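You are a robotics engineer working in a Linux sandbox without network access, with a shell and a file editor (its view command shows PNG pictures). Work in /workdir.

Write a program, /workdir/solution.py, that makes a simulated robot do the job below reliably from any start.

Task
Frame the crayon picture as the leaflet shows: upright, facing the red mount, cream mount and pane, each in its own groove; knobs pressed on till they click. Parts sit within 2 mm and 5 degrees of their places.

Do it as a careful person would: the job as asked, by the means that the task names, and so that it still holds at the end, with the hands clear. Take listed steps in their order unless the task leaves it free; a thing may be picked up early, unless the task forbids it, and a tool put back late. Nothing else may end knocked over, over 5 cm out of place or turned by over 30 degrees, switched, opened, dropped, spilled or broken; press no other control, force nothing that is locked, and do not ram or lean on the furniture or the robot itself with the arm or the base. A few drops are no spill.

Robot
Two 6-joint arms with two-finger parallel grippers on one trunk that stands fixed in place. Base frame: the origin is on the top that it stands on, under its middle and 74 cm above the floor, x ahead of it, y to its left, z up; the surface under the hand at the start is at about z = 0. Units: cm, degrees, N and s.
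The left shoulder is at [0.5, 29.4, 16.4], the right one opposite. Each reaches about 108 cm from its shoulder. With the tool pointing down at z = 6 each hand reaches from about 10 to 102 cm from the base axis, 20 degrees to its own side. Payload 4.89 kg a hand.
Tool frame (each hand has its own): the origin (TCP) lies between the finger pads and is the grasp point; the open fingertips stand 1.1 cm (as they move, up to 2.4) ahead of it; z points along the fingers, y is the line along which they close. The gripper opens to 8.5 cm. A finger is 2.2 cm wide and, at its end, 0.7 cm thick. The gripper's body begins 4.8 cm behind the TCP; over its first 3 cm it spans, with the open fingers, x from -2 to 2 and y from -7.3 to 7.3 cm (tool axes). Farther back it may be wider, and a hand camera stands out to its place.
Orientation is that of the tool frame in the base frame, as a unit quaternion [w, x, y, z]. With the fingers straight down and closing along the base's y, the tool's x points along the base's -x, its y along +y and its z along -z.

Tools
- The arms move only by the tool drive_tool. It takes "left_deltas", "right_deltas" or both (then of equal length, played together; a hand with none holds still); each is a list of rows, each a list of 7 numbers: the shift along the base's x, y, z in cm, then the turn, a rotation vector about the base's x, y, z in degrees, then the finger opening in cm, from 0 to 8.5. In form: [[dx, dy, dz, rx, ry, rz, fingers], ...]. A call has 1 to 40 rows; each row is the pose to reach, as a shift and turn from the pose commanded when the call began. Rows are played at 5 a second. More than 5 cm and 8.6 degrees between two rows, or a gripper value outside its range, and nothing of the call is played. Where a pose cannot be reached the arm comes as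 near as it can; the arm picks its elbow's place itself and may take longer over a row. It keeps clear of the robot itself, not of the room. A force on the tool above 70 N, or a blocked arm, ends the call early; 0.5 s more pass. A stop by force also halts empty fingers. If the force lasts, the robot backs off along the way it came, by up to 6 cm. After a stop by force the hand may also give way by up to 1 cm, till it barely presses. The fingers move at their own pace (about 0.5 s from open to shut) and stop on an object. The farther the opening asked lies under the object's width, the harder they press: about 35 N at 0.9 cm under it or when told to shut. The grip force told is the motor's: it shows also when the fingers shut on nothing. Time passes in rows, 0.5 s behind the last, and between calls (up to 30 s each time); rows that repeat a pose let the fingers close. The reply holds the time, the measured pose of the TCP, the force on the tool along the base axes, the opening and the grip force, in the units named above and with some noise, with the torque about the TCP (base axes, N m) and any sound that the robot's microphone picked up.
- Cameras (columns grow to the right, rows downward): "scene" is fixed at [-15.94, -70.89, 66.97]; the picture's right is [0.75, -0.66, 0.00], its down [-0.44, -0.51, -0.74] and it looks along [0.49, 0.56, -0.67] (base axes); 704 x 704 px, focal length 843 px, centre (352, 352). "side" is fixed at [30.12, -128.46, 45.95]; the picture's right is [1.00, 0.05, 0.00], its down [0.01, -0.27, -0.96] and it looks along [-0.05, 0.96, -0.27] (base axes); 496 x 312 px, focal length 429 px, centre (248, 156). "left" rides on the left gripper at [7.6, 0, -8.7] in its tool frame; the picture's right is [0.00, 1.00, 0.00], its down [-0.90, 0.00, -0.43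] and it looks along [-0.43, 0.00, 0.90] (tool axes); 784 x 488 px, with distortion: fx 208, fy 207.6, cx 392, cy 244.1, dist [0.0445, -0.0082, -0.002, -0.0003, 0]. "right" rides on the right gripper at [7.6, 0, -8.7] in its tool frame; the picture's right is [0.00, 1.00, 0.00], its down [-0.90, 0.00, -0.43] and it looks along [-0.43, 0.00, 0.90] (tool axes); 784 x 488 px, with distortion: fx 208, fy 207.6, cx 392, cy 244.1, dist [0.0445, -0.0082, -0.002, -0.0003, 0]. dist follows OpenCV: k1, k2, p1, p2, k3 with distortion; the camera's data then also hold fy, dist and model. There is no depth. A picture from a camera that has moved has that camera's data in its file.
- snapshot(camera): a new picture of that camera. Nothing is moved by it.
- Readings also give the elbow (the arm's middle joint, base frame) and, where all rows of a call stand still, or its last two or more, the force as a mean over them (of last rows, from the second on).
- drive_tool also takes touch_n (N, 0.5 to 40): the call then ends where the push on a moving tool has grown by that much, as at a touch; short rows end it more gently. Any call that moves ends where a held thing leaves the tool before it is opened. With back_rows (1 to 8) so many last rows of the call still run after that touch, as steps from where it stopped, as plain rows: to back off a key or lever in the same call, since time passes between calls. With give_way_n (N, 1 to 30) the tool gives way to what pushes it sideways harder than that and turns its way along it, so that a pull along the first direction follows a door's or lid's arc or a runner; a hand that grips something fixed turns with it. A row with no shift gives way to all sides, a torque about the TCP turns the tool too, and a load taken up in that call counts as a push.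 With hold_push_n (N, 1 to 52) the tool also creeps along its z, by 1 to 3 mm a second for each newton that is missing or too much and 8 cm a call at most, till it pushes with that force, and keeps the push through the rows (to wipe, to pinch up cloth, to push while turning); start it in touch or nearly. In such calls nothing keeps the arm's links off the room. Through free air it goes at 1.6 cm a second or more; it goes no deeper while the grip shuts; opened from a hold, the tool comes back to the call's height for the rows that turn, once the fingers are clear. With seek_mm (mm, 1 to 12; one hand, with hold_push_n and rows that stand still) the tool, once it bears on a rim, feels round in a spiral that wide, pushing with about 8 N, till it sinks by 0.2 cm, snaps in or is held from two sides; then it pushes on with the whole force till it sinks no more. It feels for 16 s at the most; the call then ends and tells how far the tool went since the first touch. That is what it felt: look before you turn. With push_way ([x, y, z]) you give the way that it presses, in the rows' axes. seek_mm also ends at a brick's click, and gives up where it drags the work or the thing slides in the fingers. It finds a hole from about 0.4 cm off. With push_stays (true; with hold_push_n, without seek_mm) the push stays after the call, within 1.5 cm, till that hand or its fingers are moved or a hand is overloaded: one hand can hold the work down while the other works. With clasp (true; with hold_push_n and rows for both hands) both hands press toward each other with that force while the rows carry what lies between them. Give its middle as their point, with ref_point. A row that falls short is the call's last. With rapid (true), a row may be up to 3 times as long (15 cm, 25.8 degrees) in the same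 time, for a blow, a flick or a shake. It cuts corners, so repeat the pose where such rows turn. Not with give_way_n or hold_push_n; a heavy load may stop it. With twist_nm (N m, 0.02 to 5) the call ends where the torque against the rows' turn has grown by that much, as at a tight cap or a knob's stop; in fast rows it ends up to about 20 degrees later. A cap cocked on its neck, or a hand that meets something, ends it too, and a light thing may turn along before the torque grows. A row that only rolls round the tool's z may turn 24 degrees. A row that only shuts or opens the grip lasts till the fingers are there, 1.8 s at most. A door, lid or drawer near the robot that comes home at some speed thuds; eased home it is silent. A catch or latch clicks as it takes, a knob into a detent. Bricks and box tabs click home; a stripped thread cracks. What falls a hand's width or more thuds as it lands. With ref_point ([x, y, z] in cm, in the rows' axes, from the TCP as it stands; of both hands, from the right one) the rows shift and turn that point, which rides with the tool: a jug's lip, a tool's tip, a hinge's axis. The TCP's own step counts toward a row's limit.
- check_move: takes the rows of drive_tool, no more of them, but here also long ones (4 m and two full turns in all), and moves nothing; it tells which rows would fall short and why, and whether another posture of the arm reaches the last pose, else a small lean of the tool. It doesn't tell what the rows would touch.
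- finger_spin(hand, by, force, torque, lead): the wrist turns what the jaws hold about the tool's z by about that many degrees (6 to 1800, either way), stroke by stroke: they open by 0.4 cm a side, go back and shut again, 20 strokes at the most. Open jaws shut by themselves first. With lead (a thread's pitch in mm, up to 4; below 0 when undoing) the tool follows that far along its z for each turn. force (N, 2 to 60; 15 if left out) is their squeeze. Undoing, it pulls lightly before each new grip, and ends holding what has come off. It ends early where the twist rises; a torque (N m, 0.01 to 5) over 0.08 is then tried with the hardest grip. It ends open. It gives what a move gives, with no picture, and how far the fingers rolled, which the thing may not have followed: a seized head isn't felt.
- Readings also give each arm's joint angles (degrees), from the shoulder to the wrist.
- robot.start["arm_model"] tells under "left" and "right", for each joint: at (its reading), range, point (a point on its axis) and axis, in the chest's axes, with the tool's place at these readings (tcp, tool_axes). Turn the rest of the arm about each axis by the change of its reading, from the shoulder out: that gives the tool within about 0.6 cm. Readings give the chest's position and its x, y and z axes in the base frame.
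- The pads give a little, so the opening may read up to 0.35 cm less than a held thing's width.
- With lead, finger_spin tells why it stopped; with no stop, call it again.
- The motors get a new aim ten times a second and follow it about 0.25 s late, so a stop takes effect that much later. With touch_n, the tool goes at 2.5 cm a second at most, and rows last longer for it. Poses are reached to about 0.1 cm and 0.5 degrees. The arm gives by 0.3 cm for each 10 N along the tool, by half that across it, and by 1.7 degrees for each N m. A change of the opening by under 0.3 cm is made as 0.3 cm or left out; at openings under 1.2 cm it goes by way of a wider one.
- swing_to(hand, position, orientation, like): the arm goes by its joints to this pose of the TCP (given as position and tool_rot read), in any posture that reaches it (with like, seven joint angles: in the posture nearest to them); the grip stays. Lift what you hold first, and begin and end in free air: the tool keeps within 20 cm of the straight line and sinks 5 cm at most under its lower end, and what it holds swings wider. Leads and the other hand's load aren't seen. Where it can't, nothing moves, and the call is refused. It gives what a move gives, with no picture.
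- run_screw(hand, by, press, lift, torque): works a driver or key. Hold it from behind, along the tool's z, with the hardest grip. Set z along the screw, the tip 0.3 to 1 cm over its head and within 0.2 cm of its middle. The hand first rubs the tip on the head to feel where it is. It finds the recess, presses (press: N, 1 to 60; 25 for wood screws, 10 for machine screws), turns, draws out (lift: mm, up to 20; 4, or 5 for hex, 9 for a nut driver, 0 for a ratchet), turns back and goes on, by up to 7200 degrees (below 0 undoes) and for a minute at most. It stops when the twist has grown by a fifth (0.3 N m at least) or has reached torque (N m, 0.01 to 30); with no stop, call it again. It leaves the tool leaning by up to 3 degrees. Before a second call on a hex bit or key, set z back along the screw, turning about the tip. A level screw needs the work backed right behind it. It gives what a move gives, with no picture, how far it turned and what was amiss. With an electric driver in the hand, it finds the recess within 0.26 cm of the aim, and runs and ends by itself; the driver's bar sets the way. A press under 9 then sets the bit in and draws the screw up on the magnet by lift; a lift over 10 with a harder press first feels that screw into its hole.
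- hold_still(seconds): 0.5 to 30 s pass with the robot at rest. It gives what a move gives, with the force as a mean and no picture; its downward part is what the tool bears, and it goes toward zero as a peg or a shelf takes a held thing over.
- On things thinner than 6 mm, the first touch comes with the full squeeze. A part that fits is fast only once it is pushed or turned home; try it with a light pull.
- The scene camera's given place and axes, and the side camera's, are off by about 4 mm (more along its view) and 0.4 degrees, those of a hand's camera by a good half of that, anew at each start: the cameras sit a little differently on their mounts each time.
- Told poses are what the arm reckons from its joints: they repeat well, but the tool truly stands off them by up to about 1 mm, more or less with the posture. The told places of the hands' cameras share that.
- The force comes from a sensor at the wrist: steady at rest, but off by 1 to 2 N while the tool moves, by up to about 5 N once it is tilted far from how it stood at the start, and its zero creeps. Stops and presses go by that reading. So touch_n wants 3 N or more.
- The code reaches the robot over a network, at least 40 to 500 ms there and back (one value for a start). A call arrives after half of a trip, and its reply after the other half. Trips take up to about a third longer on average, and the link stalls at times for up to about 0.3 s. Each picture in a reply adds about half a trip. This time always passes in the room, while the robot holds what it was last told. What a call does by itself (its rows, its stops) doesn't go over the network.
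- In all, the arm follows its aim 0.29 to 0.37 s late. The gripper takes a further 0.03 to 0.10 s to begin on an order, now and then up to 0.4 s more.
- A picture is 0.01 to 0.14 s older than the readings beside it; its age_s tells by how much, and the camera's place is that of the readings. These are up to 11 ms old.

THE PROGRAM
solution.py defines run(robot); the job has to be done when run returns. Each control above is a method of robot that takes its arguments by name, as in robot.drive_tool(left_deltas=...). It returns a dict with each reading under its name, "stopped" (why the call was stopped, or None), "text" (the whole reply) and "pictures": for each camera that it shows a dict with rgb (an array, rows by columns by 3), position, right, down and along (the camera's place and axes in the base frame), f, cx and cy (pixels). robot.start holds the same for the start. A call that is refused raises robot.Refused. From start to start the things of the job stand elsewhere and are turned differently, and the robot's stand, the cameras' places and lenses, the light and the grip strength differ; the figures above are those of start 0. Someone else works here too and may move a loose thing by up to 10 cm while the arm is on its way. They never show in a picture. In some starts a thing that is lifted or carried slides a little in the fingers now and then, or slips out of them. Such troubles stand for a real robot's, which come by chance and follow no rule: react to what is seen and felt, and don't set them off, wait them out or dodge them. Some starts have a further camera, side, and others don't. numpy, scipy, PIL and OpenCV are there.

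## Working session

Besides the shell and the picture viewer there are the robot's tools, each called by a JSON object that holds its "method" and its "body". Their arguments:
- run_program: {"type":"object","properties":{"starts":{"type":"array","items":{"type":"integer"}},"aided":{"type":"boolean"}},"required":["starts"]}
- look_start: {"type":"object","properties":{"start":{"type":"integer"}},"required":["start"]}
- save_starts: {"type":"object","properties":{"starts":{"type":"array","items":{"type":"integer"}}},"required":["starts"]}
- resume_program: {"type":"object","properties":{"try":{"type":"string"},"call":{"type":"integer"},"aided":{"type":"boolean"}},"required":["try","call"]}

Start 0 reads:
time_s: 0.0
left_position: [55.8, 5.69, 32.49]
left_tool_rot: [0.0, 0.0, 1.0, 0.0]
left_ft_force: [0.0, 0.0, 0.0]
left_wrist_torque: [0.0, 0.0, 0.0]
left_grip_width: 8.51
left_grasp_force: 0.0
left_joint angles: [23.6, 15.0, 0.0, 76.1, 91.2, 90.0, 23.6]
left_elbow: [15.8, 37.0, 57.5]
right_position: [33.66, -33.5, 29.89]
right_tool_rot: [0.001, -0.001, 1.0, -0.001]
right_ft_force: [0.0, 0.0, 0.0]
right_wrist_torque: [0.0, 0.0, 0.0]
right_grip_width: 8.51
right_grasp_force: 0.0
right_joint angles: [-10.5, -33.7, 0.0, 120.3, 86.8, 90.1, -10.6]
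right_elbow: [-16.99, -37.0, 51.8]
chest position: [0.01, 0.0, 16.41]
chest axes: [[1.0, 0.0004, 0.0], [-0.0004, 1.0, 0.0], [0.0, 0.0, 1.0]]
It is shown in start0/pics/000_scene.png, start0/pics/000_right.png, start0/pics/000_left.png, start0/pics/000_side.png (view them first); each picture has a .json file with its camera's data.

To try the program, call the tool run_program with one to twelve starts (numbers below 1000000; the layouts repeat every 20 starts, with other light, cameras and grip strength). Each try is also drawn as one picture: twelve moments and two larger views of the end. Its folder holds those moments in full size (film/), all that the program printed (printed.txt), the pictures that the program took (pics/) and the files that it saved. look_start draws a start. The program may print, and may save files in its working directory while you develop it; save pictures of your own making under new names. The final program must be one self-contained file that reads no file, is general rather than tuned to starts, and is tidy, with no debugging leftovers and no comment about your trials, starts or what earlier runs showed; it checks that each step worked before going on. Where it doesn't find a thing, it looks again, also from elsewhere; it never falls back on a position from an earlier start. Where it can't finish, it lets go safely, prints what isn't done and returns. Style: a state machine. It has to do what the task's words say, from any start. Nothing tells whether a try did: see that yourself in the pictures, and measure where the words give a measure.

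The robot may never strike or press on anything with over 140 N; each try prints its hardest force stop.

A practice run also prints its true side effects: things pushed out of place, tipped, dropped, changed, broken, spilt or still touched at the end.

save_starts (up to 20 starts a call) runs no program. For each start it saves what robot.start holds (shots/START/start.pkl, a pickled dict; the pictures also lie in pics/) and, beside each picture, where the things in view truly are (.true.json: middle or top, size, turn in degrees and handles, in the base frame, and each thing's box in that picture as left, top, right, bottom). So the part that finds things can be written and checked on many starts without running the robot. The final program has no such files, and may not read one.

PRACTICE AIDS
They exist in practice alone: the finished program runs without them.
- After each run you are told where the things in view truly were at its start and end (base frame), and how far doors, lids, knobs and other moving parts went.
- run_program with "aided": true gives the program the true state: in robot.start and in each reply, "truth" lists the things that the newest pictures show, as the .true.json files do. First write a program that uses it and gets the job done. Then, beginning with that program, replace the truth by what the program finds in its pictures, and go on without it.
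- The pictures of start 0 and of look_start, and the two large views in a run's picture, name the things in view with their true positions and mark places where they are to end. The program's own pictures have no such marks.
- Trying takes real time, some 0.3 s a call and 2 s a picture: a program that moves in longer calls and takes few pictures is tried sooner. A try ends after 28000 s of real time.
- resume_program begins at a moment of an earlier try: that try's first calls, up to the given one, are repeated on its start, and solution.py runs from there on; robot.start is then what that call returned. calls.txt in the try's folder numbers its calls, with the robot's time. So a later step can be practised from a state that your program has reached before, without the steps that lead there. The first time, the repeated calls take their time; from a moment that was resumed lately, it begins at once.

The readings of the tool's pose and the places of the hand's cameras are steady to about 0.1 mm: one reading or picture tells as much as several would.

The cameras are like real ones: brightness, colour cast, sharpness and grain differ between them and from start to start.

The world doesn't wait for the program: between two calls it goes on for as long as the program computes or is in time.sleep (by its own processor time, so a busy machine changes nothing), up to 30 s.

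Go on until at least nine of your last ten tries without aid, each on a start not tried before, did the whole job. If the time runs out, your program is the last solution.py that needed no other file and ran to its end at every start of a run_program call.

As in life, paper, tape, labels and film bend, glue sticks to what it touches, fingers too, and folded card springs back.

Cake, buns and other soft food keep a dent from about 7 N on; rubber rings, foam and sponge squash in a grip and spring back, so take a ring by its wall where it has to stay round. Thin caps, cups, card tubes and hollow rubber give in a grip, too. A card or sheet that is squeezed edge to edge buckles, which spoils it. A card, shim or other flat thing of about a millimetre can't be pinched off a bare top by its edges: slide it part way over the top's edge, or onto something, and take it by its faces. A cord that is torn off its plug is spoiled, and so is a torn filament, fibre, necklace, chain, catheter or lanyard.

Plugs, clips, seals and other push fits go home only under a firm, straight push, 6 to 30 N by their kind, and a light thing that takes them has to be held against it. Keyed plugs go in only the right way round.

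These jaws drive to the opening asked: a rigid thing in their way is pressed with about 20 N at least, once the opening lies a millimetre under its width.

```bash
cd /workdir && ls -laR . | head -50 && cat start0/pics/*.json && nproc && free -g && python3 -c "import cv2, scipy, numpy; print(cv2.__version__, scipy.__version__, numpy.__version__)"
```

```text
.:
total 16
drwxr-xr-x  4 agent agent 4096 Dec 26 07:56 .
drwxr-xr-x 22 root  root  4096 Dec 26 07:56 ..
drwxr-xr-x  2 agent agent 4096 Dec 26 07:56 pics
drwxr-xr-x  3 agent agent 4096 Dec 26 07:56 start0

./pics:
total 8
drwxr-xr-x 2 agent agent 4096 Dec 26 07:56 .
drwxr-xr-x 4 agent agent 4096 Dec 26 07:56 ..

./start0:
total 12
drwxr-xr-x 3 agent agent 4096 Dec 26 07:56 .
drwxr-xr-x 4 agent agent 4096 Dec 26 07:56 ..
drwxr-xr-x 2 agent agent 4096 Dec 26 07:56 pics

./start0/pics:
total 2032
drwxr-xr-x 2 agent agent   4096 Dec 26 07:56 .
drwxr-xr-x 3 agent agent   4096 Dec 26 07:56 ..
-rw-r--r-- 1 agent agent    271 Jan  1  1970 000_left.json
-rw-r--r-- 1 agent agent 447518 Jan  1  1970 000_left.png
-rw-r--r-- 1 agent agent    273 Jan  1  1970 000_right.json
-rw-r--r-- 1 agent agent 596163 Jan  1  1970 000_right.png
-rw-r--r-- 1 agent agent    196 Jan  1  1970 000_scene.json
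-rw-r--r-- 1 agent agent 771605 Jan  1  1970 000_scene.png
-rw-r--r-- 1 agent agent    194 Jan  1  1970 000_side.json
-rw-r--r-- 1 agent agent 231709 Jan  1  1970 000_side.png
{"position": [48.32, 5.72, 41.21], "right": [0.0001, 1.0, -0.0011], "down": [0.9023, 0.0004, 0.4311], "along": [0.4311, -0.0011, -0.9023], "f": 208.0, "cx": 392.0, "cy": 244.1, "fy": 207.6, "dist": [0.0445, -0.0082, -0.002, -0.0003, 0], "model": "radial", "age_s": 0.052}{"position": [26.11, -33.55, 38.65], "right": [-0.0008, 1.0, -0.002], "down": [0.9017, 0.0017, 0.4325], "along": [0.4325, -0.0015, -0.9017], "f": 208.0, "cx": 392.0, "cy": 244.1, "fy": 207.6, "dist": [0.0445, -0.0082, -0.002, -0.0003, 0], "model": "radial", "age_s": 0.026}{"position": [-15.94, -70.89, 66.97], "right": [0.7545, -0.6563, 0.0], "down": [-0.4404, -0.5063, -0.7415], "along": [0.4866, 0.5594, -0.671], "f": 843.0, "cx": 352.0, "cy": 352.0, "age_s": 0.063}{"position": [30.12, -128.46, 45.95], "right": [0.9988, 0.0487, 0.0], "down": [0.0131, -0.2693, -0.963], "along": [-0.0469, 0.9618, -0.2697], "f": 428.6, "cx": 248.0, "cy": 156.0, "age_s": 0.11}2
               total        used        free      shared  buff/cache   available
Mem:               3           0           3           0           0           3
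Swap:              0           0           0
4.12.0 1.16.1 2.3.5
```

View /workdir/start0/pics/000_scene.png

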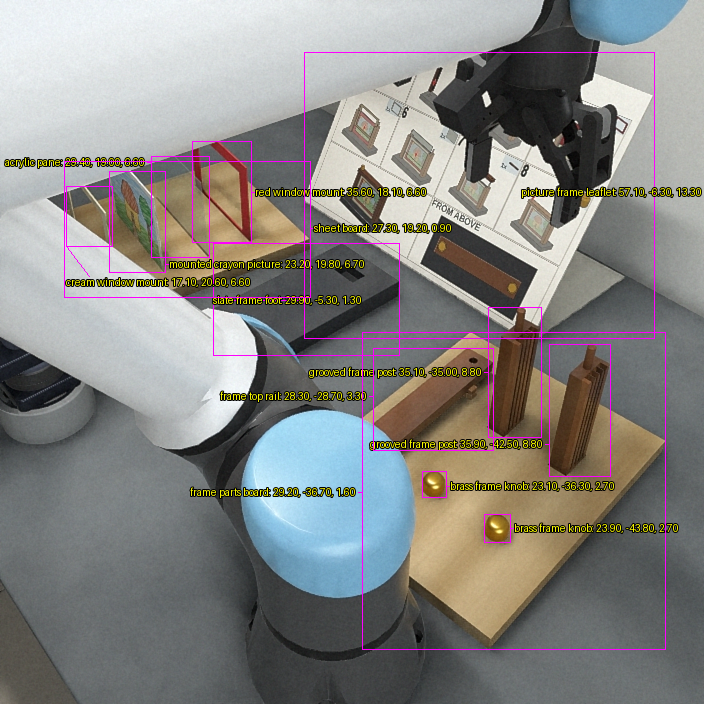

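View /workdir/start0/pics/000_right.png

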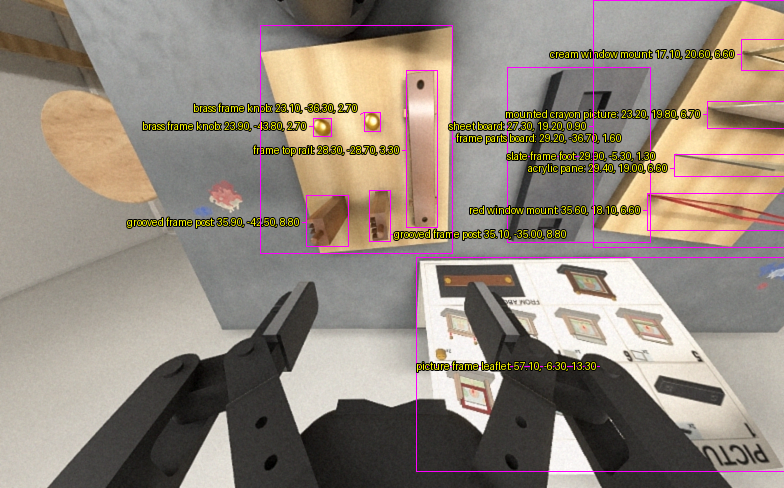

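View /workdir/start0/pics/000_left.png

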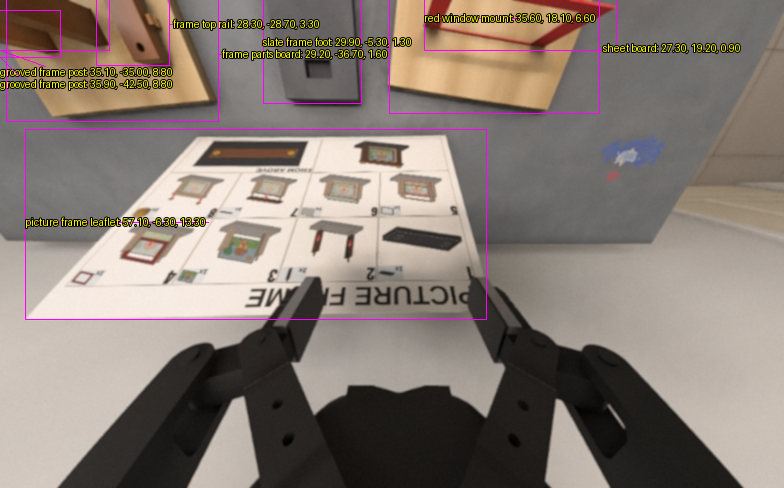

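View /workdir/start0/pics/000_side.png

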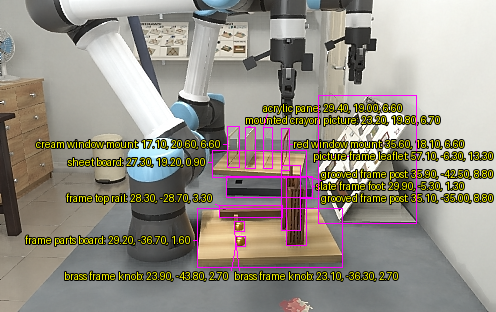

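{"method": "save_starts", "body": {"starts": [0,1,2,3,4,5,6,7,8,9,10,11,12,13,14,15,16,17,18,19]}}

```text
shots/0: start.pkl, pics/000_scene.true.json, pics/000_right.true.json, pics/000_left.true.json, pics/000_side.true.json
shots/1: start.pkl, pics/000_scene.true.json, pics/000_right.true.json, pics/000_left.true.json, pics/000_side.true.json
shots/2: start.pkl, pics/000_scene.true.json, pics/000_right.true.json, pics/000_left.true.json, pics/000_side.true.json
shots/3: start.pkl, pics/000_scene.true.json, pics/000_right.true.json, pics/000_left.true.json, pics/000_side.true.json
shots/4: start.pkl, pics/000_scene.true.json, pics/000_right.true.json, pics/000_left.true.json, pics/000_side.true.json
shots/5: start.pkl, pics/000_scene.true.json, pics/000_right.true.json, pics/000_left.true.json, pics/000_side.true.json
shots/6: start.pkl, pics/000_scene.true.json, pics/000_right.true.json, pics/000_left.true.json, pics/000_side.true.json
shots/7: start.pkl, pics/000_scene.true.json, pics/000_right.true.json, pics/000_left.true.json, pics/000_side.true.json
shots/8: start.pkl, pics/000_scene.true.json, pics/000_right.true.json, pics/000_left.true.json, pics/000_side.true.json
shots/9: start.pkl, pics/000_scene.true.json, pics/000_right.true.json, pics/000_left.true.json, pics/000_side.true.json
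shots/10: start.pkl, pics/000_scene.true.json, pics/000_right.true.json, pics/000_left.true.json, pics/000_side.true.json
shots/11: start.pkl, pics/000_scene.true.json, pics/000_right.true.json, pics/000_left.true.json, pics/000_side.true.json
shots/12: start.pkl, pics/000_scene.true.json, pics/000_right.true.json, pics/000_left.true.json, pics/000_side.true.json
shots/13: start.pkl, pics/000_scene.true.json, pics/000_right.true.json, pics/000_left.true.json, pics/000_side.true.json
shots/14: start.pkl, pics/000_scene.true.json, pics/000_right.true.json, pics/000_left.true.json, pics/000_side.true.json
shots/15: start.pkl, pics/000_scene.true.json, pics/000_right.true.json, pics/000_left.true.json, pics/000_side.true.json
shots/16: start.pkl, pics/000_scene.true.json, pics/000_right.true.json, pics/000_left.true.json, pics/000_side.true.json
shots/17: start.pkl, pics/000_scene.true.json, pics/000_right.true.json, pics/000_left.true.json, pics/000_side.true.json
shots/18: start.pkl, pics/000_scene.true.json, pics/000_right.true.json, pics/000_left.true.json, pics/000_side.true.json
shots/19: start.pkl, pics/000_scene.true.json, pics/000_right.true.json, pics/000_left.true.json, pics/000_side.true.json
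```

```bash
cd /workdir && ls shots/0 shots/0/pics && cat shots/0/pics/000_scene.true.json; echo; python3 -c "
import pickle
s=pickle.load(open('shots/0/start.pkl','rb'))
for k,v in s.items():
    if k=='pictures':
        for c,p in v.items(): print(c,{a:(b.shape if a=='rgb' else b) for a,b in p.items()})
    else: print(k,':',v)
"
```

```text
shots/0:
pics
start.pkl

shots/0/pics:
000_left.json
000_left.png
000_left.true.json
000_right.json
000_right.png
000_right.true.json
000_scene.json
000_scene.png
000_scene.true.json
000_side.json
000_side.png
000_side.true.json
{"time_s": 0.0, "things": [{"name": "slate frame foot", "centre": [29.9, -5.3, 1.3], "size": [25.0, 11.0, 2.6], "yaw": -180.0, "tilt": 0, "foot_top_z": [0.0, 2.6], "box": [213, 243, 399, 355]}, {"name": "grooved frame post", "centre": [35.1, -35.0, 8.8], "size": [2.0, 3.6, 16.4], "yaw": -84.0, "tilt": 0, "foot_top_z": [0.6, 17.0], "box": [488, 307, 541, 437]}, {"name": "grooved frame post", "centre": [35.9, -42.5, 8.8], "size": [2.0, 3.6, 16.4], "yaw": -84.0, "tilt": 0, "foot_top_z": [0.6, 17.0], "box": [549, 344, 610, 476]}, {"name": "frame top rail", "centre": [28.3, -28.7, 3.3], "size": [21.2, 3.6, 1.4], "yaw": 6.0, "tilt": 0, "foot_top_z": [2.6, 4.0], "box": [373, 348, 493, 450]}, {"name": "mounted crayon picture", "centre": [23.2, 19.8, 6.7], "size": [17.1, 0.2, 12.1], "yaw": -98.0, "tilt": 2, "foot_top_z": [0.6, 12.7], "box": [109, 171, 165, 272]}, {"name": "red window mount", "centre": [35.6, 18.1, 6.6], "size": [17.1, 0.2, 12.1], "yaw": -98.0, "tilt": 3, "foot_top_z": [0.6, 12.7], "box": [192, 141, 251, 242]}, {"name": "cream window mount", "centre": [17.1, 20.6, 6.6], "size": [17.1, 0.2, 12.1], "yaw": -98.0, "tilt": 3, "foot_top_z": [0.6, 12.7], "box": [66, 186, 112, 246]}, {"name": "acrylic pane",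 "centre": [29.4, 19.0, 6.6], "size": [17.1, 0.2, 12.1], "yaw": -98.0, "tilt": 2, "foot_top_z": [0.6, 12.7], "box": [151, 156, 209, 257]}, {"name": "brass frame knob", "centre": [23.1, -36.3, 2.7], "size": [2.2, 2.2, 1.7], "yaw": -84.0, "tilt": 0, "foot_top_z": [1.8, 3.5], "box": [422, 471, 446, 497]}, {"name": "brass frame knob", "centre": [23.9, -43.8, 2.7], "size": [2.2, 2.2, 1.7], "yaw": -84.0, "tilt": 0, "foot_top_z": [1.8, 3.5], "box": [484, 514, 510, 542]}, {"name": "picture frame leaflet", "centre": [57.1, -6.3, 13.3], "size": [42.0, 19.3, 26.5], "yaw": -89.0, "tilt": 0, "foot_top_z": [0.0, 26.5], "box": [304, 52, 654, 338]}, {"name": "frame parts board", "centre": [29.2, -36.7, 1.6], "size": [25.0, 30.0, 3.2], "yaw": -84.0, "tilt": 0, "foot_top_z": [0.0, 3.2], "box": [362, 332, 665, 649]}, {"name": "sheet board", "centre": [27.3, 19.2, 0.9], "size": [25.0, 30.0, 1.8], "yaw": -98.0, "tilt": 0, "foot_top_z": [0.0, 1.8], "box": [64, 161, 310, 297]}]}
stopped : None
text : time_s: 0.0
left_position: [55.8, 5.69, 32.49]
left_tool_rot: [0.0, 0.0, 1.0, 0.0]
left_ft_force: [0.0, 0.0, 0.0]
left_wrist_torque: [0.0, 0.0, 0.0]
left_grip_width: 8.51
left_grasp_force: 0.0
left_joint angles: [23.6, 15.0, 0.0, 76.1, 91.2, 90.0, 23.6]
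left_elbow: [15.8, 37.0, 57.5]
right_position: [33.66, -33.5, 29.89]
right_tool_rot: [0.001, -0.001, 1.0, -0.001]
right_ft_force: [0.0, 0.0, 0.0]
right_wrist_torque: [0.0, 0.0, 0.0]
right_grip_width: 8.51
right_grasp_force: 0.0
right_joint angles: [-10.5, -33.7, 0.0, 120.3, 86.8, 90.1, -10.6]
right_elbow: [-16.99, -37.0, 51.8]
chest position: [0.01, 0.0, 16.41]
chest axes: [[1.0, 0.0004, 0.0], [-0.0004, 1.0, 0.0], [0.0, 0.0, 1.0]]
time_s : 0.0
left_position : [55.8, 5.69, 32.49]
left_tool_rot : [0.0, 0.0, 1.0, 0.0]
left_ft_force : [0.0, 0.0, 0.0]
left_wrist_torque : [0.0, 0.0, 0.0]
left_grip_width : 8.51
left_grasp_force : 0.0
left_joint angles : [23.6, 15.0, 0.0, 76.1, 91.2, 90.0, 23.6]
left_elbow : [15.8, 37.0, 57.5]
right_position : [33.66, -33.5, 29.89]
right_tool_rot : [0.001, -0.001, 1.0, -0.001]
right_ft_force : [0.0, 0.0, 0.0]
right_wrist_torque : [0.0, 0.0, 0.0]
right_grip_width : 8.51
right_grasp_force : 0.0
right_joint angles : [-10.5, -33.7, 0.0, 120.3, 86.8, 90.1, -10.6]
right_elbow : [-16.99, -37.0, 51.8]
chest position : [0.01, 0.0, 16.41]
chest axes : [[1.0, 0.0004, 0.0], [-0.0004, 1.0, 0.0], [0.0, 0.0, 1.0]]
scene {'position': array([-15.94, -70.89,  66.97]), 'right': array([ 0.7545, -0.6563,  0.    ]), 'down': array([-0.4404, -0.5063, -0.7415]), 'along': array([ 0.4866,  0.5594, -0.671 ]), 'f': 843.0, 'cx': 352.0, 'cy': 352.0, 'age_s': 0.063, 'rgb': (704, 704, 3)}
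right {'position': array([ 26.11, -33.55,  38.65]), 'right': array([-8.e-04,  1.e+00, -2.e-03]), 'down': array([0.9017, 0.0017, 0.4325]), 'along': array([ 0.4325, -0.0015, -0.9017]), 'f': 208.0, 'cx': 392.0, 'cy': 244.1, 'fy': 207.6, 'dist': array([ 0.0445, -0.0082, -0.002 , -0.0003,  0.    ]), 'model': 'radial', 'age_s': 0.026, 'rgb': (488, 784, 3)}
left {'position': array([48.32,  5.72, 41.21]), 'right': array([ 1.0e-04,  1.0e+00, -1.1e-03]), 'down': array([9.023e-01, 4.000e-04, 4.311e-01]), 'along': array([ 0.4311, -0.0011, -0.9023]), 'f': 208.0, 'cx': 392.0, 'cy': 244.1, 'fy': 207.6, 'dist': array([ 0.0445, -0.0082, -0.002 , -0.0003,  0.    ]), 'model': 'radial', 'age_s': 0.052, 'rgb': (488, 784, 3)}
side {'position': array([  30.12, -128.46,   45.95]), 'right': array([0.9988, 0.0487, 0.    ]), 'down': array([ 0.0131, -0.2693, -0.963 ]), 'along': array([-0.0469,  0.9618, -0.2697]), 'f': 428.6, 'cx': 248.0, 'cy': 156.0, 'age_s': 0.11, 'rgb': (312, 496, 3)}
arm_model : {'left': {'at': [23.55, 14.97, 0.0, 76.15, 91.16, 89.99, 23.58], 'range': [[-170.0, 170.0], [-95.0, 112.0], [0.0, 0.0], [2.0, 164.0], [-66.0, 273.0], [-170.0, 170.0], [-175.0, 175.0]], 'point': [[6.0, 42.0, 0.0], [0.49, 29.35, 0.0], [0.49, 29.35, 0.0], [15.79, 36.97, 41.06], [51.71, 21.31, 40.3], [46.64, 9.67, 40.3], [55.81, 5.67, 30.3]], 'axis': [[0.0, 0.0, -1.0], [0.3996, 0.9167, 0.0], [0.0, 0.0, 0.0], [0.3996, 0.9167, 0.0], [-0.3996, -0.9167, 0.0], [0.9167, -0.3996, 0.0008], [-0.0007, 0.0004, 1.0]], 'slides': [False, False, False, False, False, False, False], 'tcp': [55.82, 5.66, 16.1], 'tool_axes': [[-1.0, -0.0005, -0.0007], [-0.0005, 1.0, -0.0004], [0.0007, -0.0004, -1.0]]}, 'right': {'at': [-10.51, -33.65, 0.0, 120.29, 86.76, 90.06, -10.59], 'range': [[-170.0, 170.0], [-95.0, 112.0], [0.0, 0.0], [2.0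, 164.0], [-66.0, 273.0], [-170.0, 170.0], [-175.0, 175.0]], 'point': [[6.0, -42.0, 0.0], [8.52, -28.43, 0.0], [8.52, -28.43, 0.0], [-17.03, -37.02, 35.38], [21.45, -44.15, 37.68], [23.76, -31.67, 37.68], [33.61, -33.5, 27.7]], 'axis': [[0.0, 0.0, 1.0], [0.1823, 0.9832, 0.0], [0.0, 0.0, 0.0], [0.1823, 0.9832, 0.0], [-0.1823, -0.9832, 0.0], [-0.9832, 0.1823, -0.0021], [0.0019, -0.0014, -1.0]], 'slides': [False, False, False, False, False, False, False], 'tcp': [33.64, -33.52, 13.5], 'tool_axes': [[-1.0, -0.0015, -0.0019], [-0.0015, 1.0, -0.0015], [0.0019, -0.0014, -1.0]]}}
```

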